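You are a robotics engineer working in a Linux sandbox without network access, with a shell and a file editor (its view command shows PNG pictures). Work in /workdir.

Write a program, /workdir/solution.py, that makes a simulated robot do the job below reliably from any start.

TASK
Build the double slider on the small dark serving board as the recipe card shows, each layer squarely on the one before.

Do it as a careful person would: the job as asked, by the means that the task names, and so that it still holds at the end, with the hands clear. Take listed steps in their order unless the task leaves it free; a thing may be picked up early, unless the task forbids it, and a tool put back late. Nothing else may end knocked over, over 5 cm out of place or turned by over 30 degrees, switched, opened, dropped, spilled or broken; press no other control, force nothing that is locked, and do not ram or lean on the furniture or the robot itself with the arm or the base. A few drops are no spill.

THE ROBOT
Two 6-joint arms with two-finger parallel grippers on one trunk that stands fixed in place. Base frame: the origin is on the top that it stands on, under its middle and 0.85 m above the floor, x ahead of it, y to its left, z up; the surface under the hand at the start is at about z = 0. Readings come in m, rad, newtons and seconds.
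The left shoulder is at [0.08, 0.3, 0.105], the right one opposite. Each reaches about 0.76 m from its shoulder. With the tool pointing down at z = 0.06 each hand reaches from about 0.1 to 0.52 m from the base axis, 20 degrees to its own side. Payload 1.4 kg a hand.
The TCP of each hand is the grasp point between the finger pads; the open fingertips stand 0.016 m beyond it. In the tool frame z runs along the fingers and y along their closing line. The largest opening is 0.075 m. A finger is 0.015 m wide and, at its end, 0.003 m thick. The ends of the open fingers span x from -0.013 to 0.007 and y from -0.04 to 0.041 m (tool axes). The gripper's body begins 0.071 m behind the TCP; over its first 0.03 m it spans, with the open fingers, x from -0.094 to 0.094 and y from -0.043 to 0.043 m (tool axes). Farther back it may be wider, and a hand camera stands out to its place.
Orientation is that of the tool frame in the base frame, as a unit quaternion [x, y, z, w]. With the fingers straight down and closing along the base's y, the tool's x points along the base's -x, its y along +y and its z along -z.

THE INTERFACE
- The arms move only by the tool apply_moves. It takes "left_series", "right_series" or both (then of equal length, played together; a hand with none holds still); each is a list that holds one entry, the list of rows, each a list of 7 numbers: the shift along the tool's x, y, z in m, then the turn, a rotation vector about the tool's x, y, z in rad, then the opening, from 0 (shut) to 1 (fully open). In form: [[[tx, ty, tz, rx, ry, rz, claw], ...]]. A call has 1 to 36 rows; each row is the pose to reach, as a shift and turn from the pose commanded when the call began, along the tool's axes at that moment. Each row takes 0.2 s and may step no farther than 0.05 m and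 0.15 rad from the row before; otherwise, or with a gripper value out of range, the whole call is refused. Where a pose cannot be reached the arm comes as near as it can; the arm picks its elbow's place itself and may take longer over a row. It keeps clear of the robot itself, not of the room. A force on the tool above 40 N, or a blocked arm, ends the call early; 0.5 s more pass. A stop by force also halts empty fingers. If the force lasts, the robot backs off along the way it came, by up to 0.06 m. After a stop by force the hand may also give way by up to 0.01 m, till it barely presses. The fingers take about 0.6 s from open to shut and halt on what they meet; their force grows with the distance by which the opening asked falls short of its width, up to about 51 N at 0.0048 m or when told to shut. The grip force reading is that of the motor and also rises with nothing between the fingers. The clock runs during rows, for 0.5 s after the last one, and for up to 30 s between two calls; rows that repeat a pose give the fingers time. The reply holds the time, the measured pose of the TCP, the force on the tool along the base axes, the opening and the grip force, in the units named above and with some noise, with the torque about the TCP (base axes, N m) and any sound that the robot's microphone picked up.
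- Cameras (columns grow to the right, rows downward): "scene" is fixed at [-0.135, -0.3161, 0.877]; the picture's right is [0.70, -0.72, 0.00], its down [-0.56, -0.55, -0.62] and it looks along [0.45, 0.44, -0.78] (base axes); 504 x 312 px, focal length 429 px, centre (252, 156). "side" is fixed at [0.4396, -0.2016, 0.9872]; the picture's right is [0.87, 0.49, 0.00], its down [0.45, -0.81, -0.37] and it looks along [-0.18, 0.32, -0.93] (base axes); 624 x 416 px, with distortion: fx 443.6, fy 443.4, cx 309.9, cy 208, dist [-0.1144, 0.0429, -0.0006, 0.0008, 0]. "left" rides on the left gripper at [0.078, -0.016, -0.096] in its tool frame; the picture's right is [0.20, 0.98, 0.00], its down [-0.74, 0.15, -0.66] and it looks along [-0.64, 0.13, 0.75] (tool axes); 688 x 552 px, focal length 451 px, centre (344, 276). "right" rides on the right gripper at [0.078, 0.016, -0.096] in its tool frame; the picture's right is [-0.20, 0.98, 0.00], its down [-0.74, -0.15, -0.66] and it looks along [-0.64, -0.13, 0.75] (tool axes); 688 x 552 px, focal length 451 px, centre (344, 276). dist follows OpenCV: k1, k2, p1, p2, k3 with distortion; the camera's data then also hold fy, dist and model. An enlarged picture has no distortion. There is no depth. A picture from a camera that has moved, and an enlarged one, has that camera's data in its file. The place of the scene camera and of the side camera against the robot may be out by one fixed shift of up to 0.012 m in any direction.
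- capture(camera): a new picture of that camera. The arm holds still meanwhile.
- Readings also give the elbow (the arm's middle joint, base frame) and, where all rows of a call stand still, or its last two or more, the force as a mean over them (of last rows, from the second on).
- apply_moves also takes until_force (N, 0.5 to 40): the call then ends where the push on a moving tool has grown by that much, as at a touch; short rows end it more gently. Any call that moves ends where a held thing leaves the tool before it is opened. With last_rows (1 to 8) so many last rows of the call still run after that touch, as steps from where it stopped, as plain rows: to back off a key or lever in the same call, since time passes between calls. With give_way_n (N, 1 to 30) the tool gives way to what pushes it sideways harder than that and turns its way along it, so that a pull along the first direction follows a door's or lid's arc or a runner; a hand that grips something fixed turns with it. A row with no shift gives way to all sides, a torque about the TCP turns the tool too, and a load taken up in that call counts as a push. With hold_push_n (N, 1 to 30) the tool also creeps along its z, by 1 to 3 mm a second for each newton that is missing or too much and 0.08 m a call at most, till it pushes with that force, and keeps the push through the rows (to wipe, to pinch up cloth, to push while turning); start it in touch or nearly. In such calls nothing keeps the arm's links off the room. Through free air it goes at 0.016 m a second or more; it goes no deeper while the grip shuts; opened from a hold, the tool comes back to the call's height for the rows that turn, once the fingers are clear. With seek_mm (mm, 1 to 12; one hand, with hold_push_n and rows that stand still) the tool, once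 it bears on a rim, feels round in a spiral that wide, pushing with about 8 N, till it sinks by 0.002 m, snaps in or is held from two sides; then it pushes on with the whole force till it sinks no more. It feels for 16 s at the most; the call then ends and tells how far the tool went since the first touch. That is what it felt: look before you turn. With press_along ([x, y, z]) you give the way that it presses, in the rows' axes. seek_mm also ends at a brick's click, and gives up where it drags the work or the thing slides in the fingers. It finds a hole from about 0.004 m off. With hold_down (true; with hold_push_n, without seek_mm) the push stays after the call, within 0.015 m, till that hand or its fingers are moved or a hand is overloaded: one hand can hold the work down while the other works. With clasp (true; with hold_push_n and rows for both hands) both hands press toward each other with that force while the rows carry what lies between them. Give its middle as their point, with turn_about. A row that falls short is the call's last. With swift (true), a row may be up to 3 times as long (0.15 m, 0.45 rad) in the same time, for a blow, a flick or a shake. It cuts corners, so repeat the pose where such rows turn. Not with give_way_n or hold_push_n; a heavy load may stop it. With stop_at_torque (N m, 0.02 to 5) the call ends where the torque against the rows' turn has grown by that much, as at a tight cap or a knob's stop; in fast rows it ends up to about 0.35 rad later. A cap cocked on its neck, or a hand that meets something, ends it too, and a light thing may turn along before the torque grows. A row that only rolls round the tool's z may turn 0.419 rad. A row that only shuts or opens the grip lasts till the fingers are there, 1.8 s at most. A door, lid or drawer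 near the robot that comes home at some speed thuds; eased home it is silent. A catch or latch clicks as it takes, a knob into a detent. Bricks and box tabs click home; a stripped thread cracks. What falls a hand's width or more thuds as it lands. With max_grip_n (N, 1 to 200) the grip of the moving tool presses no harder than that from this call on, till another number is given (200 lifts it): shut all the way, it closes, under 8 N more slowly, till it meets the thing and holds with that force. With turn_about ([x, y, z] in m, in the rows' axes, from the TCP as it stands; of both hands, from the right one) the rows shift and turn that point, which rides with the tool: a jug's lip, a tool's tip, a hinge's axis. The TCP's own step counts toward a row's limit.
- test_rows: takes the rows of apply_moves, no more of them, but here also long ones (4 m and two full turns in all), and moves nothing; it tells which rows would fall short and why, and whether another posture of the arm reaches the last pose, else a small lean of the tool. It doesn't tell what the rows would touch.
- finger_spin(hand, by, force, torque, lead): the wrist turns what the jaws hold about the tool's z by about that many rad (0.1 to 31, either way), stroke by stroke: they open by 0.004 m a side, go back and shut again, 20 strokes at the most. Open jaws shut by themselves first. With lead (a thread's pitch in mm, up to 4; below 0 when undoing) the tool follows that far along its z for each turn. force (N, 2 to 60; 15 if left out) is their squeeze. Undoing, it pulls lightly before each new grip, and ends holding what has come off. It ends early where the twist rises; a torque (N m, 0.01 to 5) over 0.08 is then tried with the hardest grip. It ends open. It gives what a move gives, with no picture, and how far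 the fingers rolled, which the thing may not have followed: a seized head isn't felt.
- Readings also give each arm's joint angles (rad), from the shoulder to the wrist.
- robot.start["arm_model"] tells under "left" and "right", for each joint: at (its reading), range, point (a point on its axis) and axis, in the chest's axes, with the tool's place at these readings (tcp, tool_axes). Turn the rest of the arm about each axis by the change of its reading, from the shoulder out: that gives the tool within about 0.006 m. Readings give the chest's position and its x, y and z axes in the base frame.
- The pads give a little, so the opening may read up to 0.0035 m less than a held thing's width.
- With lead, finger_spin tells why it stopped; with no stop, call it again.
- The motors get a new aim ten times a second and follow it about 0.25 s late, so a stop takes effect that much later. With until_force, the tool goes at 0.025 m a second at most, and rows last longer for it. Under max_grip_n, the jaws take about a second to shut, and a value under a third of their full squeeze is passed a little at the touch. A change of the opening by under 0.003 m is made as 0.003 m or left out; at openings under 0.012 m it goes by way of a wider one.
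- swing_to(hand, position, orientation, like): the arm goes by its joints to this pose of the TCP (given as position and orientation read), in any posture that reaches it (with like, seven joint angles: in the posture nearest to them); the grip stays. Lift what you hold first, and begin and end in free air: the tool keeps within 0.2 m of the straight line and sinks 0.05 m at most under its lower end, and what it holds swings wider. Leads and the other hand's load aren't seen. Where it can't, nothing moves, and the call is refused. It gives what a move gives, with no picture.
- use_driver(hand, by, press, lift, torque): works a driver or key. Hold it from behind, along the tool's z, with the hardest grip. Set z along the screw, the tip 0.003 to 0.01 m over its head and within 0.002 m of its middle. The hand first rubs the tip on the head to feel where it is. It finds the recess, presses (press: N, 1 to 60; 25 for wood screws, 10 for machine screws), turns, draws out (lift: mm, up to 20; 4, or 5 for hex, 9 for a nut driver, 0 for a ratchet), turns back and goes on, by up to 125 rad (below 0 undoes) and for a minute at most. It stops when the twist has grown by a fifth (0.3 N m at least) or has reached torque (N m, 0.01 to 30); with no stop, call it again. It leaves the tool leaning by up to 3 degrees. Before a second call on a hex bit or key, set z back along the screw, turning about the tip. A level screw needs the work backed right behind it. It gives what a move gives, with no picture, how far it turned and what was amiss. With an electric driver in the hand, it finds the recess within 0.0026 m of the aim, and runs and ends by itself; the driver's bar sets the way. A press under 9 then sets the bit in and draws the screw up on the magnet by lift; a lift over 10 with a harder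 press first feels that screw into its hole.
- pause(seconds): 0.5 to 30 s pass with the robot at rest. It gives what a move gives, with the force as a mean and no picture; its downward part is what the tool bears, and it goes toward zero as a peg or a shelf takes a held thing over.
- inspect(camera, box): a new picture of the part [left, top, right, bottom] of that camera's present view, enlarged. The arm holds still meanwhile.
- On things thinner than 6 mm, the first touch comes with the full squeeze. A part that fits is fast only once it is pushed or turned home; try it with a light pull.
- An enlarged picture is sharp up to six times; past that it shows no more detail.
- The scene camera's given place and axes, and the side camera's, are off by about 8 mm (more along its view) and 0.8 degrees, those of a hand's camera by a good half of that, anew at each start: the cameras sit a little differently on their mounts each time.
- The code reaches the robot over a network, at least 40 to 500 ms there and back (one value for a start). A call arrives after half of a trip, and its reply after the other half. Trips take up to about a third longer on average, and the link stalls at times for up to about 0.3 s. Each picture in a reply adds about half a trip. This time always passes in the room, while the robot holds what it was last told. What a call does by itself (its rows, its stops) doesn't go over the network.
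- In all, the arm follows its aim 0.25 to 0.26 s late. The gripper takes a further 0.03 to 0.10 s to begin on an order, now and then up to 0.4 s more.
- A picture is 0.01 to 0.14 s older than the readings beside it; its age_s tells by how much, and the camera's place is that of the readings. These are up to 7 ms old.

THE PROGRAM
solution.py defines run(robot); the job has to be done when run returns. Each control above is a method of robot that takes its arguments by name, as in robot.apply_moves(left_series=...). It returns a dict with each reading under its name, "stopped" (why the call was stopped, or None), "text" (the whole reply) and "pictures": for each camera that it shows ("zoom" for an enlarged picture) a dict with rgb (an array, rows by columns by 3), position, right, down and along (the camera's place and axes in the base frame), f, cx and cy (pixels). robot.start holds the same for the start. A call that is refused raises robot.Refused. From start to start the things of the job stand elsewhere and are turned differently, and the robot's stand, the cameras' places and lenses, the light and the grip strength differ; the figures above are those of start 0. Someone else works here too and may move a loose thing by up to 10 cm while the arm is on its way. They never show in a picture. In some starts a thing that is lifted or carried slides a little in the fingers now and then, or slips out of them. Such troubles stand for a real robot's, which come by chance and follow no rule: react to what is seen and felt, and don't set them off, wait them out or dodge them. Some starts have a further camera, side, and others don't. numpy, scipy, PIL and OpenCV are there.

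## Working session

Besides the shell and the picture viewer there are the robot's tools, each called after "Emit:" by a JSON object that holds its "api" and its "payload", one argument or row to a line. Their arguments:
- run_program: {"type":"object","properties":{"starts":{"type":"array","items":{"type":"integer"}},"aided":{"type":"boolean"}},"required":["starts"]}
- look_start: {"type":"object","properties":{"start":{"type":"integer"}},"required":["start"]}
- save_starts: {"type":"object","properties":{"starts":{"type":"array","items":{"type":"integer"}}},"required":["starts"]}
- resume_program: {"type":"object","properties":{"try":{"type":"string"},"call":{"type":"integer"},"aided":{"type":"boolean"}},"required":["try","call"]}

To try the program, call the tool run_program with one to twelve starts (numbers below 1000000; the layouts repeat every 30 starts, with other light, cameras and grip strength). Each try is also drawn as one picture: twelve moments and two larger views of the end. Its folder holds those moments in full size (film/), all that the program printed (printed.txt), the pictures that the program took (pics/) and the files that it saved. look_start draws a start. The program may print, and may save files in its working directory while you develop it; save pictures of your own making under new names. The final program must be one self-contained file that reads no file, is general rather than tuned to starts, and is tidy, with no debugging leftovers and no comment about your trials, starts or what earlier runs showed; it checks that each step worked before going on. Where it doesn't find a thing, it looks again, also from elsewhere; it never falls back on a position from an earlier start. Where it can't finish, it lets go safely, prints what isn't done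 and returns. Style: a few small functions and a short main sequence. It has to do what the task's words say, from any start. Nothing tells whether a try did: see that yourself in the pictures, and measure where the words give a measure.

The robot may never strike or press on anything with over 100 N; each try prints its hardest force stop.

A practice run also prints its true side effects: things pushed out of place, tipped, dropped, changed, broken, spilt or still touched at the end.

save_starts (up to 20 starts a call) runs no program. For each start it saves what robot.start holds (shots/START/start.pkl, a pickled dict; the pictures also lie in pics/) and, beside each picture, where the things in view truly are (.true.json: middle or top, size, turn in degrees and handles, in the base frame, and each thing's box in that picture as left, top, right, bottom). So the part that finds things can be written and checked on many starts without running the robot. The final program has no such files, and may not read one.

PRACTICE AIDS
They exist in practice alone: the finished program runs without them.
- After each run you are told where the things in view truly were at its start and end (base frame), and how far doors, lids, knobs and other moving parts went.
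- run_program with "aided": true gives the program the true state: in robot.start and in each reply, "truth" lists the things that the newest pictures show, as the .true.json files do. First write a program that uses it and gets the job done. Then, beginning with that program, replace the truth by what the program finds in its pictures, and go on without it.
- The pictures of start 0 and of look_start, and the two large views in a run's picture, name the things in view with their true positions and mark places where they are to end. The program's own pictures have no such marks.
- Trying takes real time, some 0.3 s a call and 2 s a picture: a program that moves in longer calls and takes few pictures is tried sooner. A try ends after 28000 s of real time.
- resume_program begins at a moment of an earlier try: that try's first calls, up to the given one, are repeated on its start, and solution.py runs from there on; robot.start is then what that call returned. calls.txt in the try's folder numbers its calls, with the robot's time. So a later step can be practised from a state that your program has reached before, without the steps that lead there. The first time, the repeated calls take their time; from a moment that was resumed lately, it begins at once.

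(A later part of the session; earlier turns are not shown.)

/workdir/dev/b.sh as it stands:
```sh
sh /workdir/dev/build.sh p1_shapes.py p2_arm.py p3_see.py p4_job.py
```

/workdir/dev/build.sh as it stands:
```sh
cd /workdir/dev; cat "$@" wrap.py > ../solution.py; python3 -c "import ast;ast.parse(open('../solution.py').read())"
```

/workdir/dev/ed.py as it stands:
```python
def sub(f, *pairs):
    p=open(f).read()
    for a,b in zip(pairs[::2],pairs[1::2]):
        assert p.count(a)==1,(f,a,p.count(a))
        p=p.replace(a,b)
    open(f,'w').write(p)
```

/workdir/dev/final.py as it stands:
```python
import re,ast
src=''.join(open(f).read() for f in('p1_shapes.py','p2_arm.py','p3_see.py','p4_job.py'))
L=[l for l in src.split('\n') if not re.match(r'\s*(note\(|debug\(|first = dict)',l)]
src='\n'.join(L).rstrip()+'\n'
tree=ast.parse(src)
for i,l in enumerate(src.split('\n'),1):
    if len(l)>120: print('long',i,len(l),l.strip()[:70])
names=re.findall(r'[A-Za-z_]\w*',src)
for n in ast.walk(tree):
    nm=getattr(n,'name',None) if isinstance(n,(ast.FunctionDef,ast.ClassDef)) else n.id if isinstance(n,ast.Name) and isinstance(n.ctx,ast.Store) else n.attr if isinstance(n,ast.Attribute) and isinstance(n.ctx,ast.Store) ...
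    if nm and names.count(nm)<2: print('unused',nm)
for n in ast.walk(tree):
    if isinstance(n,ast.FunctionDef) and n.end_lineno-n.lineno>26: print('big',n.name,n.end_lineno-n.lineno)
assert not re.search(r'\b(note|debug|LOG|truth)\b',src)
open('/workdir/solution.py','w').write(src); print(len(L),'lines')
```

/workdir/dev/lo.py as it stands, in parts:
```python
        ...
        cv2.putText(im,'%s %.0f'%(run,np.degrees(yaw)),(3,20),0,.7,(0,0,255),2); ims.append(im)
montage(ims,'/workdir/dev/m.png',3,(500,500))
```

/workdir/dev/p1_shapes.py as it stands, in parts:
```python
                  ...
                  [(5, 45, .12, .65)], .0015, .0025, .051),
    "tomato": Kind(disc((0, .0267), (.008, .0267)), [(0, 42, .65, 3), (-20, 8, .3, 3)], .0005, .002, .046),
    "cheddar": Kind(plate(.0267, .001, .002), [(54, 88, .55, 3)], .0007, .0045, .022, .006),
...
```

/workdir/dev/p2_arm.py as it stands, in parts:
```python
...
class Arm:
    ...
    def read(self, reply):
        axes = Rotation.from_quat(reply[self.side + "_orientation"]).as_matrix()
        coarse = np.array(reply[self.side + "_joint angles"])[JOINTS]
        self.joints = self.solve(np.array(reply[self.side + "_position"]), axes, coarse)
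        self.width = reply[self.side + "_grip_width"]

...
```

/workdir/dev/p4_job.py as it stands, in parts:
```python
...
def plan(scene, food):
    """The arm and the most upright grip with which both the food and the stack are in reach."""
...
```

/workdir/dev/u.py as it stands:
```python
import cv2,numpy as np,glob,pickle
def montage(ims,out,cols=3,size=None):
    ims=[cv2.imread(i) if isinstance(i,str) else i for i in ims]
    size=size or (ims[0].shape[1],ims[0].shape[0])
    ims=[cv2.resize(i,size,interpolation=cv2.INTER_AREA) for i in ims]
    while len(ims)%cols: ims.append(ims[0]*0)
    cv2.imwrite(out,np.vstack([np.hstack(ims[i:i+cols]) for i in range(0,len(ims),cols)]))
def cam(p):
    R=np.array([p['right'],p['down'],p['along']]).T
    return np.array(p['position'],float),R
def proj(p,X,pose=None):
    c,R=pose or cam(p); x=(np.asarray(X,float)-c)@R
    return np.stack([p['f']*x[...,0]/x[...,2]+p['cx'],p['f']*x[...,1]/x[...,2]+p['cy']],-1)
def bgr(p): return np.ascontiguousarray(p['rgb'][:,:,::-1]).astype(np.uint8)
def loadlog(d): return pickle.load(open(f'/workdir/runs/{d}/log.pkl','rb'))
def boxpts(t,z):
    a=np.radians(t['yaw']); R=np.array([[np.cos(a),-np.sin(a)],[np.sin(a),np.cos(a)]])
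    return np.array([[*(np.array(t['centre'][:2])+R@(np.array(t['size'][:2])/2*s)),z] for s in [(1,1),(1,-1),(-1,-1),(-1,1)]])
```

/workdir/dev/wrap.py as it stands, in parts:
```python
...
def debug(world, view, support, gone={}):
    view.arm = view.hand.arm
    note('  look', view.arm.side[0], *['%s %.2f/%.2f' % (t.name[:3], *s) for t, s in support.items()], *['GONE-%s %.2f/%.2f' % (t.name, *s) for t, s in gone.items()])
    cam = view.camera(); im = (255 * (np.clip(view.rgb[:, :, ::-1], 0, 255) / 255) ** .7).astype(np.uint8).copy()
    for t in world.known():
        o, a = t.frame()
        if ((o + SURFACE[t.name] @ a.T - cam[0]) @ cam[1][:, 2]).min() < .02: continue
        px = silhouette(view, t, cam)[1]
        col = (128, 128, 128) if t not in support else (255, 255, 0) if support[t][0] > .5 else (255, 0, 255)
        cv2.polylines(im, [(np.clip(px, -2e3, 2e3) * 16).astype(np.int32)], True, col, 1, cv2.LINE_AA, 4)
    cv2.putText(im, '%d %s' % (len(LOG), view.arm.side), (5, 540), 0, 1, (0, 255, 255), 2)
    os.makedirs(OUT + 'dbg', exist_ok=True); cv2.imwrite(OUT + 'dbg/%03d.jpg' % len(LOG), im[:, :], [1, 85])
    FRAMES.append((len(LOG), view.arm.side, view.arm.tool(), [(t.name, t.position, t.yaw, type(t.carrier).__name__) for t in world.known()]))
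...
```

```bash
cd /workdir/dev; grep -E '^(1[1-9][0-9]|2[0-5][0-9]) ' ../runs/052_start105/notes.txt | grep -E 'plan|arrived|taken|held|SAYS|broken|survey|GONE|wide' | cut -c1-130 | head -44; python3 - <<'E'
from u import *
d='/workdir/runs/052_start105/dbg/'
have=sorted(int(x[-7:-4]) for x in glob.glob(d+'*.jpg'))
want=[min(have,key=lambda h:abs(h-w)) for w in (113,123,129,133,138,150,161,163,166,186,190,193,196,203,232,243,247,252)]
ims=[]
for n in want:
    im=cv2.imread(d+'%03d.jpg'%n)[:400]; cv2.putText(im,str(n),(5,390),0,1.2,(0,255,255),2); ims.append(im)
montage(ims,'/workdir/dev/m.png',5,(340,198))
E
```

```text
113 plan tomato left 0.35 0.2094 0.02237
129 arrived [0.8 0.4 2.9]
131 taken [-0.8  0.  -6.7  0. ] 0.0497 2
132 SAYS stopped in row 5 (left hand): the held thing left the tool; the commanded pose is now the measured one
133   look l let 1.00/0.24 boa 0.44/0.17 che 0.44/0.90 che 1.00/0.65 tra 0.92/0.40 GONE-tomato 0.08/0.76
133 held [-0.8  0.  -6.7  0. ] 0.0452
136 survey tomato [243.5 183.4  19.2]
138   look l che 0.93/0.37 tra 0.96/0.84 tom 0.85/0.91 che 1.00/0.77 GONE-cheddar 0.33/0.84
138 plan tomato left 0.35 -0.9425 0.09452
161   look l boa 0.50/0.13 che 0.92/0.25 che 0.54/0.72 tra 1.00/0.37 GONE-tomato 0.38/1.00
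161 approach broken 0
161 survey tomato [237.8 152.3   8.9]
163 plan tomato left 0.3 -0.9425 0.09551
166   look l boa 0.60/0.22 che 0.90/0.48 che 0.54/0.74 tra 1.00/0.67 GONE-tomato 0.39/1.00
166 approach broken at a distance
166 survey tomato [237.9 152.5  10.4]
168 plan tomato left 0.3 -0.9425 0.09601
186 arrived [-1.5  1.   2.8]
188 taken [-0.4  0.  -6.  -0. ] 0.0482 2
190 held [ 5.1 -0.1 -4.9  0. ] 0.0482
196   look l let 0.65/0.92 cro 0.96/0.40 boa 0.85/0.64 tra 0.81/0.20 GONE-tomato 0.55/0.69
196 approach broken 0.012
197 SAYS stopped in row 7 (left hand): the held thing left the tool; the commanded pose is now the measured one
199 survey tomato [242.2 150.7  14.7]
201 survey glimpse [236. 154.  12.]
205 survey tomato [352. -48.  12.]
208 survey glimpse [354. -48.  12.]
213 survey tomato [352. -48.  12.]
215 survey glimpse [354. -48.  12.]
217 survey tomato [309.  324.9  64.2]
220 survey glimpse [354. -48.  12.]
223 survey tomato [290.5 202.5  64.2]
226 survey glimpse [354. -48.  12.]
229 survey tomato [215.6 104.1  64.2]
232 plan tomato right 0 -0.8373 0.1887
243 arrived [ 1.  -0.8 -1.8]
245 taken [-0.8  0.  -0.1 -0. ] 0.0506 2
247   look r let 0.68/0.82 cro 0.77/0.52 boa 0.66/0.59 che 0.96/0.18 tra 1.00/0.23 tra 0.64/0.07 GONE-tomato 0.57/0.77
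247 held [-0.8  0.  -0.1 -0. ] 0.0506
250 survey tomato [348.4 -54.6  23.6]
252 plan tomato right 0 -0.5236 0.1708
```

View /workdir/dev/m.png

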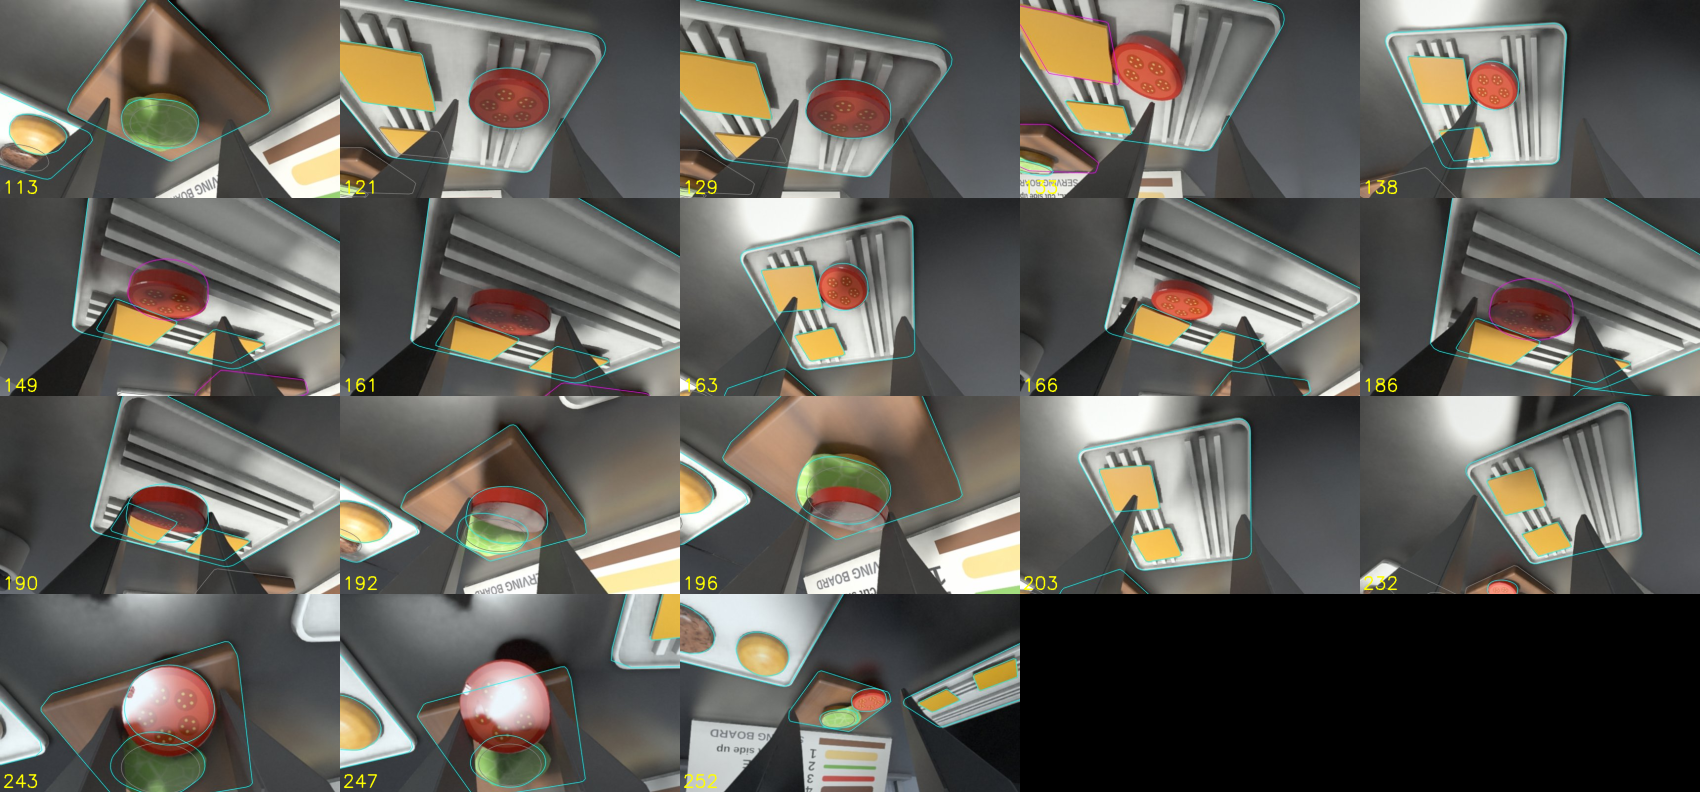

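```bash
cd /workdir/dev; python3 - <<'E'
import glob,re,numpy as np
R=[]
for d in sorted(glob.glob('/workdir/runs/0[3-9]*')):
    n=d.split('/')[-1]
    if n[:3] in ('030','031','033','034'): continue
    try: L=open(d+'/notes.txt').read().split('\n')
    except: continue
    cur=None
    for l in L:
        m=re.match(r'(\d+) plan (\w+) (\w+) (\S+)',l)
        if m: plan=m.groups()
        m=re.match(r'(\d+) taken \[(.*)\] (\S+) (\d)',l)
        if m: cur=dict(run=n,name=plan[1],lean=float(plan[3]),z=float(m.group(2).split()[2]),res='?'); R.append(cur)
        elif cur and cur['res']=='?':
            if 'GONE-'+cur['name'] in l: cur['res']='LOST'
            if ' release ' in l: cur['res']='ok'
for name in ('heel','tomato','patty','crown'):
    S=[r for r in R if r['name']==name]
    print(name,len(S),'z pct',np.percentile([r['z'] for r in S],[0,10,50,90,100]).round(1),[(r['run'],r['lean'],r['z']) for r in S if r['res']=='LOST'])
print(sorted((r['z'],r['lean'],r['res']) for r in R if r['name']=='tomato')[:9])
E
```

```text
heel 55 z pct [-6.1 -5.1 -4.  -2.2 -1.9] []
tomato 44 z pct [-6.7 -4.9 -2.1 -0.1  0.2] [('052_start105', 0.35, -6.7), ('052_start105', 0.3, -6.0), ('052_start105', 0.0, -0.1)]
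patty 82 z pct [-5.7 -3.8 -2.4 -1.4 -0.6] []
crown 40 z pct [-4.4 -3.4 -2.  -1.1 -0.4] []
[(-6.7, 0.35, 'LOST'), (-6.3, 0.25, 'ok'), (-6.0, 0.3, 'LOST'), (-5.6, 0.4, 'ok'), (-5.1, 0.15, 'ok'), (-4.3, 0.25, 'ok'), (-3.7, 0.2, 'ok'), (-3.6, 0.15, 'ok'), (-3.2, 0.1, 'ok')]
```

```bash
cd /workdir/dev; python3 - <<'E'
from ed import sub
sub('p1_shapes.py','(-20, 8, .3, 3)], .0005, .002, .046)','(-20, 8, .3, 3)], .0005, .0005, .046)')
E
sh b.sh
```

```text
(no output)
```

Emit:
{"api": "run_program", "payload": {
  "starts": [105,45,96,104]
}}

```text
start 105: the program ran to its end; ended at 436 s after 276 calls; force stops 0; side effects: none; picture: runs/053_start105/film.png
truly, at the start (base frame, m): slider heel middle [0.227, -0.211, 0.012]; lettuce leaf middle [0.326, 0.155, 0.013], its own corners [[0.31, 0.186, 0.013], [0.295, 0.138, 0.013], [0.341, 0.125, 0.013], [0.356, 0.171, 0.013]], 100% lying open; tomato slice middle [0.24, 0.181, 0.017]; slider patty middle [0.227, -0.291, 0.011]; slider patty middle [0.318, -0.288, 0.01]; cheddar slice middle [0.216, 0.105, 0.013], its own corners [[0.199, 0.138, 0.013], [0.183, 0.088, 0.013], [0.234, 0.072, 0.013], [0.25, 0.123, 0.013]], 100% lying open; cheddar slice middle [0.302, 0.078, 0.013], its own corners [[0.282, 0.11, 0.013], [0.27, 0.059, 0.013], [0.322, 0.046, 0.013], [0.334, 0.098, 0.013]], 100% lying open; slider crown middle [0.317, -0.212, 0.015]; serving board middle [0.39, -0.076, 0.01], turned -1.0 degrees; bun tray middle [0.271, -0.25, 0.006], turned -91.0 degrees; garnish tray middle [0.271, 0.13, 0.006], turned -107.0 degrees; recipe card middle [0.606, -0.069, 0.133], turned -82.0 degrees
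truly, at the end (base frame, m): slider heel middle [0.29, -0.076, 0.027]; lettuce leaf middle [0.288, -0.076, 0.036], its own corners [[0.253, -0.068, 0.035], [0.281, -0.11, 0.035], [0.321, -0.083, 0.036], [0.294, -0.043, 0.036]], 100% lying open; tomato slice middle [0.29, -0.078, 0.041]; slider patty middle [0.291, -0.08, 0.053]; slider patty middle [0.29, -0.074, 0.067]; cheddar slice middle [0.29, -0.076, 0.06], its own corners [[0.253, -0.069, 0.059], [0.283, -0.113, 0.059], [0.327, -0.083, 0.059], [0.297, -0.039, 0.058]], 100% lying open; cheddar slice middle [0.291, -0.078, 0.075], its own corners [[0.255, -0.07, 0.074], [0.283, -0.114, 0.074], [0.328, -0.086, 0.074], [0.299, -0.041, 0.075]], 100% lying open; slider crown middle [0.29, -0.076, 0.087]; serving board middle [0.29, -0.076, 0.01], turned -3.0 degrees; bun tray middle [0.271, -0.25, 0.006], turned -91.0 degrees; garnish tray middle [0.272, 0.13, 0.006], turned -107.0 degrees; recipe card middle [0.606, -0.069, 0.133], turned -82.0 degrees

start 45: the program ran to its end; ended at 594 s after 354 calls; force stops 0; side effects: none; picture: runs/053_start45/film.png
truly, at the start (base frame, m): slider heel middle [0.227, -0.211, 0.012]; lettuce leaf middle [0.326, 0.155, 0.013], its own corners [[0.31, 0.186, 0.013], [0.295, 0.138, 0.013], [0.341, 0.125, 0.013], [0.356, 0.171, 0.013]], 100% lying open; tomato slice middle [0.24, 0.181, 0.017]; slider patty middle [0.227, -0.291, 0.011]; slider patty middle [0.318, -0.288, 0.01]; cheddar slice middle [0.216, 0.105, 0.013], its own corners [[0.199, 0.138, 0.013], [0.183, 0.088, 0.013], [0.234, 0.072, 0.013], [0.25, 0.123, 0.013]], 100% lying open; cheddar slice middle [0.302, 0.078, 0.013], its own corners [[0.282, 0.11, 0.013], [0.27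, 0.059, 0.013], [0.322, 0.046, 0.013], [0.334, 0.098, 0.013]], 100% lying open; slider crown middle [0.317, -0.212, 0.015]; serving board middle [0.39, -0.076, 0.01], turned -1.0 degrees; bun tray middle [0.271, -0.25, 0.006], turned -91.0 degrees; garnish tray middle [0.271, 0.13, 0.006], turned -107.0 degrees; recipe card middle [0.606, -0.069, 0.133], turned -82.0 degrees
truly, at the end (base frame, m): slider heel middle [0.391, -0.077, 0.027]; lettuce leaf middle [0.39, -0.078, 0.036], its own corners [[0.355, -0.073, 0.035], [0.386, -0.113, 0.036], [0.423, -0.083, 0.036], [0.394, -0.045, 0.036]], 100% lying open; tomato slice middle [0.39, -0.077, 0.041]; slider patty middle [0.391, -0.076, 0.052]; slider patty middle [0.39, -0.076, 0.067]; cheddar slice middle [0.391, -0.077, 0.06], its own corners [[0.353, -0.076, 0.059], [0.39, -0.115, 0.059], [0.429, -0.078, 0.059], [0.392, -0.039, 0.058]], 100% lying open; cheddar slice middle [0.392, -0.076, 0.075], its own corners [[0.355, -0.076, 0.075], [0.393, -0.113, 0.074], [0.43, -0.076, 0.074], [0.392, -0.038, 0.073]], 100% lying open; slider crown middle [0.392, -0.073, 0.087]; serving board middle [0.39, -0.076, 0.01], turned -1.0 degrees; bun tray middle [0.271, -0.25, 0.006], turned -91.0 degrees; garnish tray middle [0.273, 0.129, 0.006], turned -107.0 degrees; recipe card middle [0.606, -0.069, 0.133], turned -82.0 degrees

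start 96: the program ran to its end; ended at 452 s after 242 calls; force stops 0; side effects: none; picture: runs/053_start96/film.png
truly, at the start (base frame, m): slider heel middle [0.174, -0.169, 0.012]; lettuce leaf middle [0.255, 0.215, 0.013], its own corners [[0.231, 0.24, 0.013], [0.231, 0.189, 0.013], [0.279, 0.191, 0.013], [0.279, 0.239, 0.013]], 100% lying open; tomato slice middle [0.165, 0.214, 0.017]; slider patty middle [0.183, -0.249, 0.011]; slider patty middle [0.274, -0.235, 0.01]; cheddar slice middle [0.166, 0.134, 0.013], its own corners [[0.139, 0.16, 0.013], [0.14, 0.107, 0.013], [0.193, 0.107, 0.013], [0.192, 0.161, 0.013]], 100% lying open; cheddar slice middle [0.256, 0.135, 0.013], its own corners [[0.228, 0.159, 0.013], [0.232, 0.106, 0.013], [0.285, 0.11, 0.013], [0.281, 0.164, 0.013]], 100% lying open; slider crown middle [0.264, -0.16, 0.015]; serving board middle [0.164, -0.015, 0.01], turned -177.0 degrees; bun tray middle [0.223, -0.203, 0.006], turned -84.0 degrees; garnish tray middle [0.211, 0.174, 0.006], turned -90.0 degrees; recipe card middle [0.548, 0.002, 0.133], turned -72.0 degrees
truly, at the end (base frame, m): slider heel middle [0.162, -0.015, 0.027]; lettuce leaf middle [0.16, -0.016, 0.036], its own corners [[0.129, 0.001, 0.036], [0.144, -0.047, 0.035], [0.189, -0.032, 0.035], [0.175, 0.014, 0.036]], 100% lying open; tomato slice middle [0.163, -0.016, 0.041]; slider patty middle [0.162, -0.014, 0.068]; slider patty middle [0.162, -0.013, 0.052]; cheddar slice middle [0.162, -0.016, 0.075], its own corners [[0.128, 0.0, 0.074], [0.146, -0.05, 0.075], [0.196, -0.032, 0.074], [0.178, 0.018, 0.075]], 100% lying open; cheddar slice middle [0.162, -0.015, 0.06], its own corners [[0.129, 0.001, 0.058], [0.146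, -0.049, 0.06], [0.196, -0.032, 0.059], [0.179, 0.019, 0.06]], 100% lying open; slider crown middle [0.161, -0.016, 0.087]; serving board middle [0.164, -0.015, 0.01], turned -177.0 degrees; bun tray middle [0.222, -0.203, 0.006], turned -84.0 degrees; garnish tray middle [0.213, 0.174, 0.006], turned -89.0 degrees; recipe card middle [0.548, 0.002, 0.133], turned -72.0 degrees

start 104: the program ran to its end; ended at 461 s after 290 calls; force stops 0; side effects: none; picture: runs/053_start104/film.png
truly, at the start (base frame, m): slider heel middle [0.402, -0.326, 0.012]; lettuce leaf middle [0.146, -0.029, 0.013], its own corners [[0.111, -0.027, 0.013], [0.145, -0.064, 0.013], [0.18, -0.031, 0.013], [0.147, 0.005, 0.013]], 100% lying open; tomato slice middle [0.08, -0.09, 0.017]; slider patty middle [0.462, -0.379, 0.011]; slider patty middle [0.52, -0.308, 0.01]; cheddar slice middle [0.135, -0.149, 0.013], its own corners [[0.097, -0.147, 0.013], [0.133, -0.186, 0.013], [0.172, -0.15, 0.013], [0.136, -0.111, 0.013]], 100% lying open; cheddar slice middle [0.201, -0.087, 0.013], its own corners [[0.163, -0.089, 0.013], [0.202, -0.125, 0.013], [0.238, -0.086, 0.013], [0.199, -0.049, 0.013]], 100% lying open; slider crown middle [0.463, -0.259, 0.015]; serving board middle [0.334, -0.189, 0.01], turned -45.0 degrees; bun tray middle [0.461, -0.319, 0.006], turned -42.0 degrees; recipe card middle [0.562, -0.023, 0.133], turned -41.0 degrees; garnish tray middle [0.14, -0.089, 0.006], turned -47.0 degrees
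truly, at the end (base frame, m): slider heel middle [0.335, -0.188, 0.027]; lettuce leaf middle [0.332, -0.184, 0.036], its own corners [[0.344, -0.151, 0.035], [0.298, -0.174, 0.035], [0.321, -0.216, 0.036], [0.364, -0.195, 0.035]], 100% lying open; tomato slice middle [0.336, -0.189, 0.041]; slider patty middle [0.339, -0.187, 0.052]; slider patty middle [0.334, -0.187, 0.067]; cheddar slice middle [0.336, -0.191, 0.075], its own corners [[0.353, -0.157, 0.075], [0.302, -0.174, 0.074], [0.319, -0.224, 0.074], [0.37, -0.208, 0.073]], 100% lying open; cheddar slice middle [0.336, -0.189, 0.06], its own corners [[0.353, -0.156, 0.059], [0.303, -0.173, 0.058], [0.319, -0.223, 0.059], [0.37, -0.206, 0.059]], 100% lying open; slider crown middle [0.336, -0.188, 0.087]; serving board middle [0.334, -0.189, 0.01], turned -45.0 degrees; bun tray middle [0.461, -0.319, 0.006], turned -42.0 degrees; garnish tray middle [0.141, -0.088, 0.006], turned -47.0 degrees; recipe card middle [0.562, -0.023, 0.133], turned -41.0 degrees
```

```bash
cd /workdir/dev; for s in 105 45 96 104; do echo $s $(grep -o 'GONE-[a-z]*' ../runs/053_start$s/notes.txt | sort | uniq -c | tr -s ' \n' ' ') taken $(grep -c ' taken ' ../runs/053_start$s/notes.txt) nudge $(grep -c ' nudge ' ../runs/053_start$s/notes.txt) $(cat ../runs/053_start$s/printed.txt | head -2); done; python3 final.py; cd ..; python3 -m pyflakes solution.py 2>&1 | head; grep -nE 'open\(|pickle|import |print\(' solution.py; grep -nE '^\s*#|  # ' solution.py | cut -c1-140
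```

```text
105 1 GONE-board taken 8 nudge 1
45 taken 8 nudge 1
96 taken 8 nudge 0
104 1 GONE-lettuce taken 9 nudge 1
big search 27
1164 lines
python3.13: No module named pyflakes
6:from collections import namedtuple
7:from contextlib import suppress
8:from itertools import product
10:import cv2
11:import numpy as np
12:from scipy.spatial.transform import Rotation
1161:        print("Not done: %s. Still to be stacked: %s." % (reason, ", ".join(RECIPE[len(scene.stack):])))
16:# rings: the shape as rounded rectangles (height, half x, half y, corner radius), in metres
17:# colours: ranges of hue and chroma, first of its body, then of its glossy fringe
18:# rough: how far its outline may stray from that shape
19:# tips: height of the fingertips over its underside in a grip; grip: the opening that holds it
20:# slack: how far off the stack's axis it may lie without being set right
176:# ---------------------------------------------------------------- arms
187:# the place between the fingertips, the way the hand faces and how far the fingers lean that way
384:# ---------------------------------------------------------------- pictures
386:# the side view of a finger in the tool's axes; y counts outward from its inner face
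558:    if name == "board":  # its mirror image in the glossy table fades out without a sharp edge
567:# the share of the visible outline that has an edge, and the share of the outline that is visible
686:# ---------------------------------------------------------------- the scene
929:# ---------------------------------------------------------------- picking and placing
```

Emit:
{"api": "run_program", "payload": {
  "starts": [20,21,22,23,24,25,26,27,28,29]
}}

```text
start 20: the program ran to its end; ended at 454 s after 248 calls; force stops 0; side effects: none; picture: runs/054_start20/film.png
truly, at the start (base frame, m): slider heel middle [0.213, -0.164, 0.012]; lettuce leaf middle [0.26, 0.221, 0.013], its own corners [[0.236, 0.247, 0.013], [0.236, 0.197, 0.013], [0.283, 0.197, 0.013], [0.284, 0.246, 0.013]], 100% lying open; tomato slice middle [0.17, 0.222, 0.017]; slider patty middle [0.217, -0.245, 0.011]; slider patty middle [0.308, -0.238, 0.01]; cheddar slice middle [0.17, 0.142, 0.013], its own corners [[0.143, 0.169, 0.013], [0.143, 0.116, 0.013], [0.196, 0.115, 0.013], [0.196, 0.169, 0.013]], 100% lying open; cheddar slice middle [0.26, 0.141, 0.013], its own corners [[0.232, 0.166, 0.013], [0.235, 0.114, 0.013], [0.288, 0.117, 0.013], [0.285, 0.17, 0.013]], 100% lying open; slider crown middle [0.304, -0.162, 0.015]; serving board middle [0.253, -0.02, 0.01], turned -90.0 degrees; bun tray middle [0.259, -0.202, 0.006], turned -88.0 degrees; recipe card middle [0.543, 0.077, 0.133], turned -85.0 degrees; garnish tray middle [0.215, 0.182, 0.006], turned -90.0 degrees
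truly, at the end (base frame, m): slider heel middle [0.253, -0.019, 0.027]; lettuce leaf middle [0.257, -0.018, 0.035], its own corners [[0.223, -0.009, 0.036], [0.249, -0.052, 0.036], [0.289, -0.026, 0.034], [0.264, 0.015, 0.035]], 100% lying open; tomato slice middle [0.254, -0.018, 0.041]; slider patty middle [0.254, -0.02, 0.068]; slider patty middle [0.255, -0.017, 0.052]; cheddar slice middle [0.255, -0.018, 0.075], its own corners [[0.219, -0.01, 0.075], [0.247, -0.055, 0.075], [0.292, -0.027, 0.073], [0.264, 0.018, 0.073]], 100% lying open; cheddar slice middle [0.255, -0.019, 0.059], its own corners [[0.219, -0.01, 0.058], [0.246, -0.055, 0.059], [0.291, -0.029, 0.059], [0.264, 0.017, 0.058]], 100% lying open; slider crown middle [0.254, -0.02, 0.087]; serving board middle [0.253, -0.02, 0.01], turned -90.0 degrees; bun tray middle [0.259, -0.202, 0.006], turned -88.0 degrees; garnish tray middle [0.22, 0.182, 0.006], turned -90.0 degrees; recipe card middle [0.543, 0.077, 0.133], turned -85.0 degrees

start 21: the program ran to its end; ended at 450 s after 266 calls; force stops 0; side effects: none; picture: runs/054_start21/film.png
truly, at the start (base frame, m): slider heel middle [0.453, -0.354, 0.012]; lettuce leaf middle [0.194, -0.084, 0.013], its own corners [[0.161, -0.074, 0.013], [0.185, -0.118, 0.013], [0.227, -0.094, 0.013], [0.203, -0.051, 0.013]], 100% lying open; tomato slice middle [0.115, -0.127, 0.017]; slider patty middle [0.512, -0.408, 0.011]; slider patty middle [0.572, -0.339, 0.01]; cheddar slice middle [0.154, -0.197, 0.013], its own corners [[0.118, -0.187, 0.013], [0.143, -0.233, 0.013], [0.19, -0.208, 0.013], [0.165, -0.161, 0.013]], 100% lying open; cheddar slice middle [0.233, -0.154, 0.013], its own corners [[0.196, -0.146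, 0.013], [0.225, -0.19, 0.013], [0.27, -0.162, 0.013], [0.241, -0.117, 0.013]], 100% lying open; slider crown middle [0.516, -0.288, 0.015]; serving board middle [0.37, -0.224, 0.01], turned -45.0 degrees; bun tray middle [0.512, -0.348, 0.006], turned -43.0 degrees; garnish tray middle [0.174, -0.141, 0.006], turned -61.0 degrees; recipe card middle [0.577, 0.024, 0.133], turned -41.0 degrees
truly, at the end (base frame, m): slider heel middle [0.368, -0.225, 0.027]; lettuce leaf middle [0.37, -0.227, 0.036], its own corners [[0.39, -0.198, 0.035], [0.341, -0.208, 0.036], [0.351, -0.255, 0.035], [0.399, -0.245, 0.035]], 100% lying open; tomato slice middle [0.368, -0.226, 0.041]; slider patty middle [0.373, -0.225, 0.053]; slider patty middle [0.364, -0.225, 0.067]; cheddar slice middle [0.372, -0.228, 0.075], its own corners [[0.394, -0.198, 0.074], [0.341, -0.206, 0.075], [0.349, -0.259, 0.075], [0.402, -0.25, 0.072]], 100% lying open; cheddar slice middle [0.372, -0.227, 0.06], its own corners [[0.394, -0.197, 0.059], [0.342, -0.205, 0.059], [0.349, -0.257, 0.059], [0.402, -0.25, 0.059]], 100% lying open; slider crown middle [0.369, -0.225, 0.087]; serving board middle [0.37, -0.224, 0.01], turned -45.0 degrees; garnish tray middle [0.177, -0.139, 0.006], turned -61.0 degrees; bun tray middle [0.513, -0.348, 0.006], turned -43.0 degrees; recipe card middle [0.577, 0.024, 0.133], turned -41.0 degrees

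start 22: the program ran to its end; ended at 452 s after 257 calls; force stops 0; side effects: none; picture: runs/054_start22/film.png
truly, at the start (base frame, m): slider heel middle [0.238, -0.163, 0.012]; lettuce leaf middle [0.313, 0.233, 0.013], its own corners [[0.284, 0.253, 0.013], [0.294, 0.203, 0.013], [0.341, 0.213, 0.013], [0.332, 0.261, 0.013]], 100% lying open; tomato slice middle [0.225, 0.216, 0.017]; slider patty middle [0.239, -0.243, 0.011]; slider patty middle [0.33, -0.239, 0.01]; cheddar slice middle [0.24, 0.137, 0.013], its own corners [[0.209, 0.158, 0.013], [0.219, 0.106, 0.013], [0.271, 0.116, 0.013], [0.261, 0.168, 0.013]], 100% lying open; cheddar slice middle [0.329, 0.154, 0.013], its own corners [[0.296, 0.173, 0.013], [0.31, 0.122, 0.013], [0.361, 0.135, 0.013], [0.348, 0.187, 0.013]], 100% lying open; slider crown middle [0.328, -0.163, 0.015]; serving board middle [0.253, -0.02, 0.01], turned -90.0 degrees; bun tray middle [0.283, -0.202, 0.006], turned -90.0 degrees; garnish tray middle [0.277, 0.185, 0.006], turned -79.0 degrees; recipe card middle [0.508, 0.017, 0.133], turned -91.0 degrees
truly, at the end (base frame, m): slider heel middle [0.252, -0.02, 0.027]; lettuce leaf middle [0.253, -0.018, 0.036], its own corners [[0.219, -0.008, 0.036], [0.244, -0.052, 0.036], [0.285, -0.028, 0.035], [0.261, 0.015, 0.036]], 100% lying open; tomato slice middle [0.253, -0.019, 0.041]; slider patty middle [0.254, -0.022, 0.053]; slider patty middle [0.257, -0.016, 0.067]; cheddar slice middle [0.255, -0.02, 0.06], its own corners [[0.219, -0.013, 0.06], [0.248, -0.057, 0.06], [0.292, -0.028, 0.058], [0.263, 0.017, 0.058]], 100% lying open; cheddar slice middle [0.255, -0.022, 0.075], its own corners [[0.218, -0.014, 0.074], [0.246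, -0.058, 0.074], [0.291, -0.03, 0.074], [0.263, 0.015, 0.075]], 100% lying open; slider crown middle [0.252, -0.02, 0.087]; serving board middle [0.253, -0.02, 0.01], turned -90.0 degrees; bun tray middle [0.283, -0.202, 0.006], turned -90.0 degrees; garnish tray middle [0.28, 0.185, 0.006], turned -79.0 degrees; recipe card middle [0.508, 0.017, 0.133], turned -91.0 degrees

start 23: the program ran to its end; ended at 383 s after 228 calls; force stops 0; side effects: none; picture: runs/054_start23/film.png
truly, at the start (base frame, m): slider heel middle [0.247, -0.123, 0.012]; lettuce leaf middle [0.358, 0.257, 0.013], its own corners [[0.331, 0.28, 0.013], [0.336, 0.23, 0.013], [0.383, 0.235, 0.013], [0.379, 0.283, 0.013]], 100% lying open; tomato slice middle [0.268, 0.249, 0.017]; slider patty middle [0.246, -0.203, 0.011]; slider patty middle [0.337, -0.202, 0.01]; cheddar slice middle [0.275, 0.169, 0.013], its own corners [[0.247, 0.193, 0.013], [0.251, 0.14, 0.013], [0.304, 0.145, 0.013], [0.299, 0.198, 0.013]], 100% lying open; cheddar slice middle [0.365, 0.177, 0.013], its own corners [[0.335, 0.199, 0.013], [0.343, 0.147, 0.013], [0.396, 0.155, 0.013], [0.387, 0.208, 0.013]], 100% lying open; slider crown middle [0.337, -0.126, 0.015]; serving board middle [0.25, 0.025, 0.01], turned 4.0 degrees; garnish tray middle [0.316, 0.213, 0.006], turned -85.0 degrees; bun tray middle [0.291, -0.163, 0.006], turned -91.0 degrees; recipe card middle [0.595, -0.002, 0.133], turned -89.0 degrees
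truly, at the end (base frame, m): slider heel middle [0.25, 0.026, 0.027]; lettuce leaf middle [0.247, 0.025, 0.036], its own corners [[0.212, 0.032, 0.035], [0.242, -0.009, 0.036], [0.28, 0.019, 0.036], [0.252, 0.059, 0.036]], 100% lying open; tomato slice middle [0.249, 0.027, 0.041]; slider patty middle [0.25, 0.023, 0.053]; slider patty middle [0.248, 0.027, 0.068]; cheddar slice middle [0.249, 0.027, 0.06], its own corners [[0.212, 0.033, 0.059], [0.244, -0.01, 0.06], [0.287, 0.022, 0.06], [0.255, 0.064, 0.058]], 100% lying open; cheddar slice middle [0.251, 0.024, 0.075], its own corners [[0.214, 0.03, 0.075], [0.244, -0.013, 0.073], [0.288, 0.018, 0.075], [0.257, 0.061, 0.075]], 100% lying open; slider crown middle [0.249, 0.025, 0.087]; serving board middle [0.25, 0.025, 0.01], turned 4.0 degrees; garnish tray middle [0.318, 0.213, 0.006], turned -85.0 degrees; bun tray middle [0.291, -0.163, 0.006], turned -91.0 degrees

start 24: the program ran to its end; ended at 493 s after 246 calls; force stops 0; side effects: none; picture: runs/054_start24/film.png
truly, at the start (base frame, m): slider heel middle [0.299, -0.221, 0.012]; lettuce leaf middle [0.405, 0.18, 0.013], its own corners [[0.386, 0.21, 0.013], [0.375, 0.161, 0.013], [0.422, 0.151, 0.013], [0.433, 0.198, 0.013]], 100% lying open; tomato slice middle [0.317, 0.2, 0.017]; slider patty middle [0.306, -0.301, 0.011]; slider patty middle [0.397, -0.291, 0.01]; cheddar slice middle [0.299, 0.122, 0.013], its own corners [[0.279, 0.154, 0.013], [0.267, 0.102, 0.013], [0.319, 0.09, 0.013], [0.331, 0.142, 0.013]], 100% lying open; cheddar slice middle [0.387, 0.102, 0.013], its own corners [[0.365, 0.132, 0.013], [0.357, 0.08, 0.013], [0.409, 0.071, 0.013], [0.417, 0.124, 0.013]], 100% lying open;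 slider crown middle [0.39, -0.215, 0.015]; serving board middle [0.303, -0.07, 0.01], turned -90.0 degrees; bun tray middle [0.347, -0.257, 0.006], turned -86.0 degrees; garnish tray middle [0.352, 0.151, 0.006], turned -103.0 degrees; recipe card middle [0.608, -0.05, 0.133], turned -83.0 degrees
truly, at the end (base frame, m): slider heel middle [0.242, -0.01, 0.027]; lettuce leaf middle [0.242, -0.009, 0.036], its own corners [[0.207, -0.001, 0.036], [0.235, -0.043, 0.036], [0.274, -0.016, 0.036], [0.248, 0.024, 0.036]], 100% lying open; tomato slice middle [0.242, -0.01, 0.041]; slider patty middle [0.245, -0.012, 0.053]; slider patty middle [0.242, -0.01, 0.067]; cheddar slice middle [0.244, -0.011, 0.06], its own corners [[0.207, -0.003, 0.059], [0.235, -0.047, 0.059], [0.281, -0.019, 0.059], [0.252, 0.026, 0.059]], 100% lying open; cheddar slice middle [0.244, -0.012, 0.075], its own corners [[0.207, -0.003, 0.074], [0.235, -0.048, 0.075], [0.281, -0.02, 0.075], [0.252, 0.025, 0.075]], 100% lying open; slider crown middle [0.243, -0.009, 0.087]; serving board middle [0.243, -0.011, 0.01], turned -90.0 degrees; bun tray middle [0.347, -0.257, 0.006], turned -86.0 degrees; garnish tray middle [0.356, 0.15, 0.006], turned -103.0 degrees; recipe card middle [0.608, -0.05, 0.133], turned -83.0 degrees

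start 25: the program ran to its end; ended at 410 s after 246 calls; force stops 0; side effects: none; picture: runs/054_start25/film.png
truly, at the start (base frame, m): slider heel middle [0.257, -0.218, 0.012]; lettuce leaf middle [0.367, 0.16, 0.013], its own corners [[0.35, 0.191, 0.013], [0.337, 0.142, 0.013], [0.384, 0.131, 0.013], [0.396, 0.178, 0.013]], 100% lying open; tomato slice middle [0.28, 0.184, 0.017]; slider patty middle [0.256, -0.298, 0.011]; slider patty middle [0.347, -0.297, 0.01]; cheddar slice middle [0.26, 0.106, 0.013], its own corners [[0.241, 0.139, 0.013], [0.227, 0.088, 0.013], [0.278, 0.074, 0.013], [0.292, 0.125, 0.013]], 100% lying open; cheddar slice middle [0.347, 0.083, 0.013], its own corners [[0.326, 0.114, 0.013], [0.316, 0.062, 0.013], [0.368, 0.052, 0.013], [0.378, 0.104, 0.013]], 100% lying open; slider crown middle [0.348, -0.221, 0.015]; serving board middle [0.303, -0.07, 0.01], turned -90.0 degrees; bun tray middle [0.301, -0.258, 0.006], turned -92.0 degrees; garnish tray middle [0.313, 0.133, 0.006], turned -105.0 degrees; recipe card middle [0.607, -0.071, 0.133], turned -101.0 degrees
truly, at the end (base frame, m): slider heel middle [0.303, -0.07, 0.027]; lettuce leaf middle [0.3, -0.071, 0.036], its own corners [[0.266, -0.064, 0.036], [0.294, -0.106, 0.035], [0.333, -0.079, 0.036], [0.306, -0.038, 0.037]], 100% lying open; tomato slice middle [0.305, -0.072, 0.041]; slider patty middle [0.305, -0.071, 0.053]; slider patty middle [0.302, -0.068, 0.067]; cheddar slice middle [0.303, -0.068, 0.06], its own corners [[0.266, -0.062, 0.059], [0.297, -0.105, 0.059], [0.34, -0.074, 0.06], [0.309, -0.031, 0.058]], 100% lying open; cheddar slice middle [0.304, -0.07, 0.075], its own corners [[0.268, -0.063, 0.074], [0.298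, -0.106, 0.074], [0.342, -0.076, 0.074], [0.311, -0.032, 0.074]], 100% lying open; slider crown middle [0.303, -0.069, 0.087]; serving board middle [0.303, -0.07, 0.01], turned -90.0 degrees; bun tray middle [0.301, -0.258, 0.006], turned -92.0 degrees; garnish tray middle [0.318, 0.132, 0.006], turned -105.0 degrees; recipe card middle [0.607, -0.071, 0.133], turned -101.0 degrees

start 26: the program ran to its end; ended at 542 s after 271 calls; force stops 0; side effects: none; picture: runs/054_start26/film.png
truly, at the start (base frame, m): slider heel middle [0.22, -0.173, 0.012]; lettuce leaf middle [0.376, 0.189, 0.013], its own corners [[0.356, 0.218, 0.013], [0.348, 0.168, 0.013], [0.396, 0.162, 0.013], [0.403, 0.209, 0.013]], 100% lying open; tomato slice middle [0.287, 0.203, 0.017]; slider patty middle [0.221, -0.254, 0.011]; slider patty middle [0.312, -0.251, 0.01]; cheddar slice middle [0.275, 0.124, 0.013], its own corners [[0.253, 0.154, 0.013], [0.245, 0.101, 0.013], [0.297, 0.093, 0.013], [0.306, 0.146, 0.013]], 100% lying open; cheddar slice middle [0.364, 0.11, 0.013], its own corners [[0.34, 0.138, 0.013], [0.336, 0.086, 0.013], [0.389, 0.081, 0.013], [0.393, 0.135, 0.013]], 100% lying open; slider crown middle [0.311, -0.175, 0.015]; serving board middle [0.309, -0.034, 0.01], turned -177.0 degrees; garnish tray middle [0.326, 0.156, 0.006], turned -99.0 degrees; bun tray middle [0.265, -0.213, 0.006], turned -91.0 degrees; recipe card middle [0.594, 0.064, 0.133], turned -78.0 degrees
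truly, at the end (base frame, m): slider heel middle [0.309, -0.034, 0.027]; lettuce leaf middle [0.309, -0.035, 0.036], its own corners [[0.274, -0.03, 0.036], [0.306, -0.069, 0.035], [0.342, -0.038, 0.035], [0.312, -0.001, 0.036]], 100% lying open; tomato slice middle [0.31, -0.034, 0.041]; slider patty middle [0.309, -0.036, 0.068]; slider patty middle [0.31, -0.032, 0.052]; cheddar slice middle [0.31, -0.033, 0.075], its own corners [[0.272, -0.03, 0.075], [0.306, -0.07, 0.074], [0.347, -0.037, 0.074], [0.313, 0.004, 0.074]], 100% lying open; cheddar slice middle [0.311, -0.037, 0.059], its own corners [[0.274, -0.032, 0.06], [0.307, -0.073, 0.057], [0.349, -0.041, 0.059], [0.316, 0.001, 0.06]], 100% lying open; slider crown middle [0.31, -0.032, 0.087]; serving board middle [0.309, -0.034, 0.01], turned -177.0 degrees; bun tray middle [0.265, -0.213, 0.006], turned -91.0 degrees; garnish tray middle [0.328, 0.156, 0.006], turned -99.0 degrees; recipe card middle [0.594, 0.064, 0.133], turned -78.0 degrees

start 27: the program ran to its end; ended at 456 s after 247 calls; force stops 0; side effects: none; picture: runs/054_start27/film.png
truly, at the start (base frame, m): slider heel middle [0.223, -0.214, 0.012]; lettuce leaf middle [0.299, 0.185, 0.013], its own corners [[0.27, 0.205, 0.013], [0.28, 0.155, 0.013], [0.327, 0.165, 0.013], [0.318, 0.213, 0.013]], 100% lying open; tomato slice middle [0.211, 0.168, 0.017]; slider patty middle [0.221, -0.295, 0.011]; slider patty middle [0.313, -0.294, 0.01]; cheddar slice middle [0.226, 0.089, 0.013], its own corners [[0.195, 0.11, 0.013], [0.205, 0.058, 0.013], [0.257, 0.068, 0.013], [0.247, 0.12, 0.013]], 100% lying open; cheddar slice middle [0.314, 0.106, 0.013], its own corners [[0.282, 0.125, 0.013], [0.296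, 0.074, 0.013], [0.347, 0.087, 0.013], [0.333, 0.139, 0.013]], 100% lying open; slider crown middle [0.313, -0.218, 0.015]; serving board middle [0.303, -0.07, 0.01], turned -90.0 degrees; bun tray middle [0.267, -0.255, 0.006], turned -92.0 degrees; garnish tray middle [0.262, 0.137, 0.006], turned -79.0 degrees; recipe card middle [0.62, -0.043, 0.133], turned -93.0 degrees
truly, at the end (base frame, m): slider heel middle [0.302, -0.069, 0.027]; lettuce leaf middle [0.305, -0.067, 0.036], its own corners [[0.27, -0.061, 0.036], [0.3, -0.102, 0.035], [0.338, -0.073, 0.035], [0.31, -0.034, 0.036]], 100% lying open; tomato slice middle [0.301, -0.071, 0.041]; slider patty middle [0.304, -0.068, 0.068]; slider patty middle [0.303, -0.068, 0.052]; cheddar slice middle [0.301, -0.072, 0.06], its own corners [[0.265, -0.064, 0.058], [0.293, -0.108, 0.059], [0.338, -0.08, 0.059], [0.309, -0.035, 0.06]], 100% lying open; cheddar slice middle [0.305, -0.073, 0.075], its own corners [[0.268, -0.067, 0.075], [0.299, -0.11, 0.073], [0.342, -0.079, 0.074], [0.311, -0.036, 0.075]], 100% lying open; slider crown middle [0.302, -0.07, 0.087]; serving board middle [0.303, -0.07, 0.01], turned -90.0 degrees; bun tray middle [0.267, -0.255, 0.006], turned -92.0 degrees; garnish tray middle [0.262, 0.136, 0.006], turned -79.0 degrees

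start 28: the program ran to its end; ended at 490 s after 245 calls; force stops 0; side effects: none; picture: runs/054_start28/film.png
truly, at the start (base frame, m): slider heel middle [0.273, -0.213, 0.012]; lettuce leaf middle [0.283, 0.157, 0.013], its own corners [[0.262, 0.186, 0.013], [0.256, 0.135, 0.013], [0.304, 0.13, 0.013], [0.31, 0.179, 0.013]], 100% lying open; tomato slice middle [0.194, 0.168, 0.017]; slider patty middle [0.274, -0.293, 0.011]; slider patty middle [0.365, -0.289, 0.01]; cheddar slice middle [0.184, 0.089, 0.013], its own corners [[0.161, 0.119, 0.013], [0.155, 0.066, 0.013], [0.208, 0.059, 0.013], [0.214, 0.112, 0.013]], 100% lying open; cheddar slice middle [0.274, 0.078, 0.013], its own corners [[0.249, 0.106, 0.013], [0.246, 0.053, 0.013], [0.299, 0.05, 0.013], [0.302, 0.103, 0.013]], 100% lying open; slider crown middle [0.363, -0.213, 0.015]; serving board middle [0.374, -0.078, 0.01], turned -3.0 degrees; bun tray middle [0.318, -0.252, 0.006], turned -90.0 degrees; garnish tray middle [0.234, 0.123, 0.006], turned -97.0 degrees; recipe card middle [0.605, -0.069, 0.133], turned -87.0 degrees
truly, at the end (base frame, m): slider heel middle [0.375, -0.076, 0.027]; lettuce leaf middle [0.372, -0.076, 0.036], its own corners [[0.337, -0.073, 0.035], [0.371, -0.111, 0.036], [0.406, -0.079, 0.036], [0.374, -0.042, 0.036]], 100% lying open; tomato slice middle [0.375, -0.076, 0.041]; slider patty middle [0.379, -0.076, 0.053]; slider patty middle [0.373, -0.075, 0.067]; cheddar slice middle [0.378, -0.075, 0.075], its own corners [[0.34, -0.075, 0.075], [0.377, -0.113, 0.074], [0.415, -0.076, 0.073], [0.378, -0.038, 0.074]], 100% lying open; cheddar slice middle [0.376, -0.079, 0.06], its own corners [[0.338, -0.077, 0.059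], [0.374, -0.116, 0.059], [0.414, -0.08, 0.059], [0.377, -0.041, 0.059]], 100% lying open; slider crown middle [0.376, -0.074, 0.087]; serving board middle [0.374, -0.078, 0.01], turned -3.0 degrees; bun tray middle [0.318, -0.252, 0.006], turned -90.0 degrees; garnish tray middle [0.236, 0.123, 0.006], turned -97.0 degrees; recipe card middle [0.605, -0.069, 0.133], turned -87.0 degrees

start 29: the program ran to its end; ended at 470 s after 262 calls; force stops 0; side effects: none; picture: runs/054_start29/film.png
truly, at the start (base frame, m): slider heel middle [0.267, -0.118, 0.012]; lettuce leaf middle [0.311, 0.276, 0.013], its own corners [[0.28, 0.293, 0.013], [0.295, 0.245, 0.013], [0.341, 0.259, 0.013], [0.327, 0.306, 0.013]], 100% lying open; tomato slice middle [0.225, 0.25, 0.017]; slider patty middle [0.266, -0.199, 0.011]; slider patty middle [0.357, -0.197, 0.01]; cheddar slice middle [0.248, 0.173, 0.013], its own corners [[0.215, 0.191, 0.013], [0.231, 0.14, 0.013], [0.282, 0.155, 0.013], [0.266, 0.206, 0.013]], 100% lying open; cheddar slice middle [0.335, 0.199, 0.013], its own corners [[0.3, 0.215, 0.013], [0.319, 0.165, 0.013], [0.369, 0.184, 0.013], [0.35, 0.234, 0.013]], 100% lying open; slider crown middle [0.357, -0.121, 0.015]; serving board middle [0.347, 0.022, 0.01], turned 171.0 degrees; garnish tray middle [0.28, 0.224, 0.006], turned -73.0 degrees; bun tray middle [0.311, -0.159, 0.006], turned -91.0 degrees; recipe card middle [0.571, 0.029, 0.133], turned -98.0 degrees
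truly, at the end (base frame, m): slider heel middle [0.345, 0.022, 0.027]; lettuce leaf middle [0.345, 0.019, 0.036], its own corners [[0.309, 0.019, 0.036], [0.346, -0.016, 0.035], [0.378, 0.019, 0.036], [0.344, 0.053, 0.036]], 100% lying open; tomato slice middle [0.346, 0.021, 0.041]; slider patty middle [0.347, 0.022, 0.053]; slider patty middle [0.344, 0.022, 0.068]; cheddar slice middle [0.347, 0.023, 0.06], its own corners [[0.31, 0.022, 0.059], [0.348, -0.015, 0.059], [0.385, 0.024, 0.059], [0.346, 0.06, 0.059]], 100% lying open; cheddar slice middle [0.347, 0.022, 0.075], its own corners [[0.309, 0.021, 0.075], [0.348, -0.015, 0.074], [0.384, 0.023, 0.074], [0.345, 0.06, 0.074]], 100% lying open; slider crown middle [0.346, 0.023, 0.087]; serving board middle [0.347, 0.022, 0.01], turned 171.0 degrees; garnish tray middle [0.28, 0.224, 0.006], turned -73.0 degrees; bun tray middle [0.311, -0.159, 0.006], turned -91.0 degrees; recipe card middle [0.571, 0.029, 0.133], turned -98.0 degrees
```

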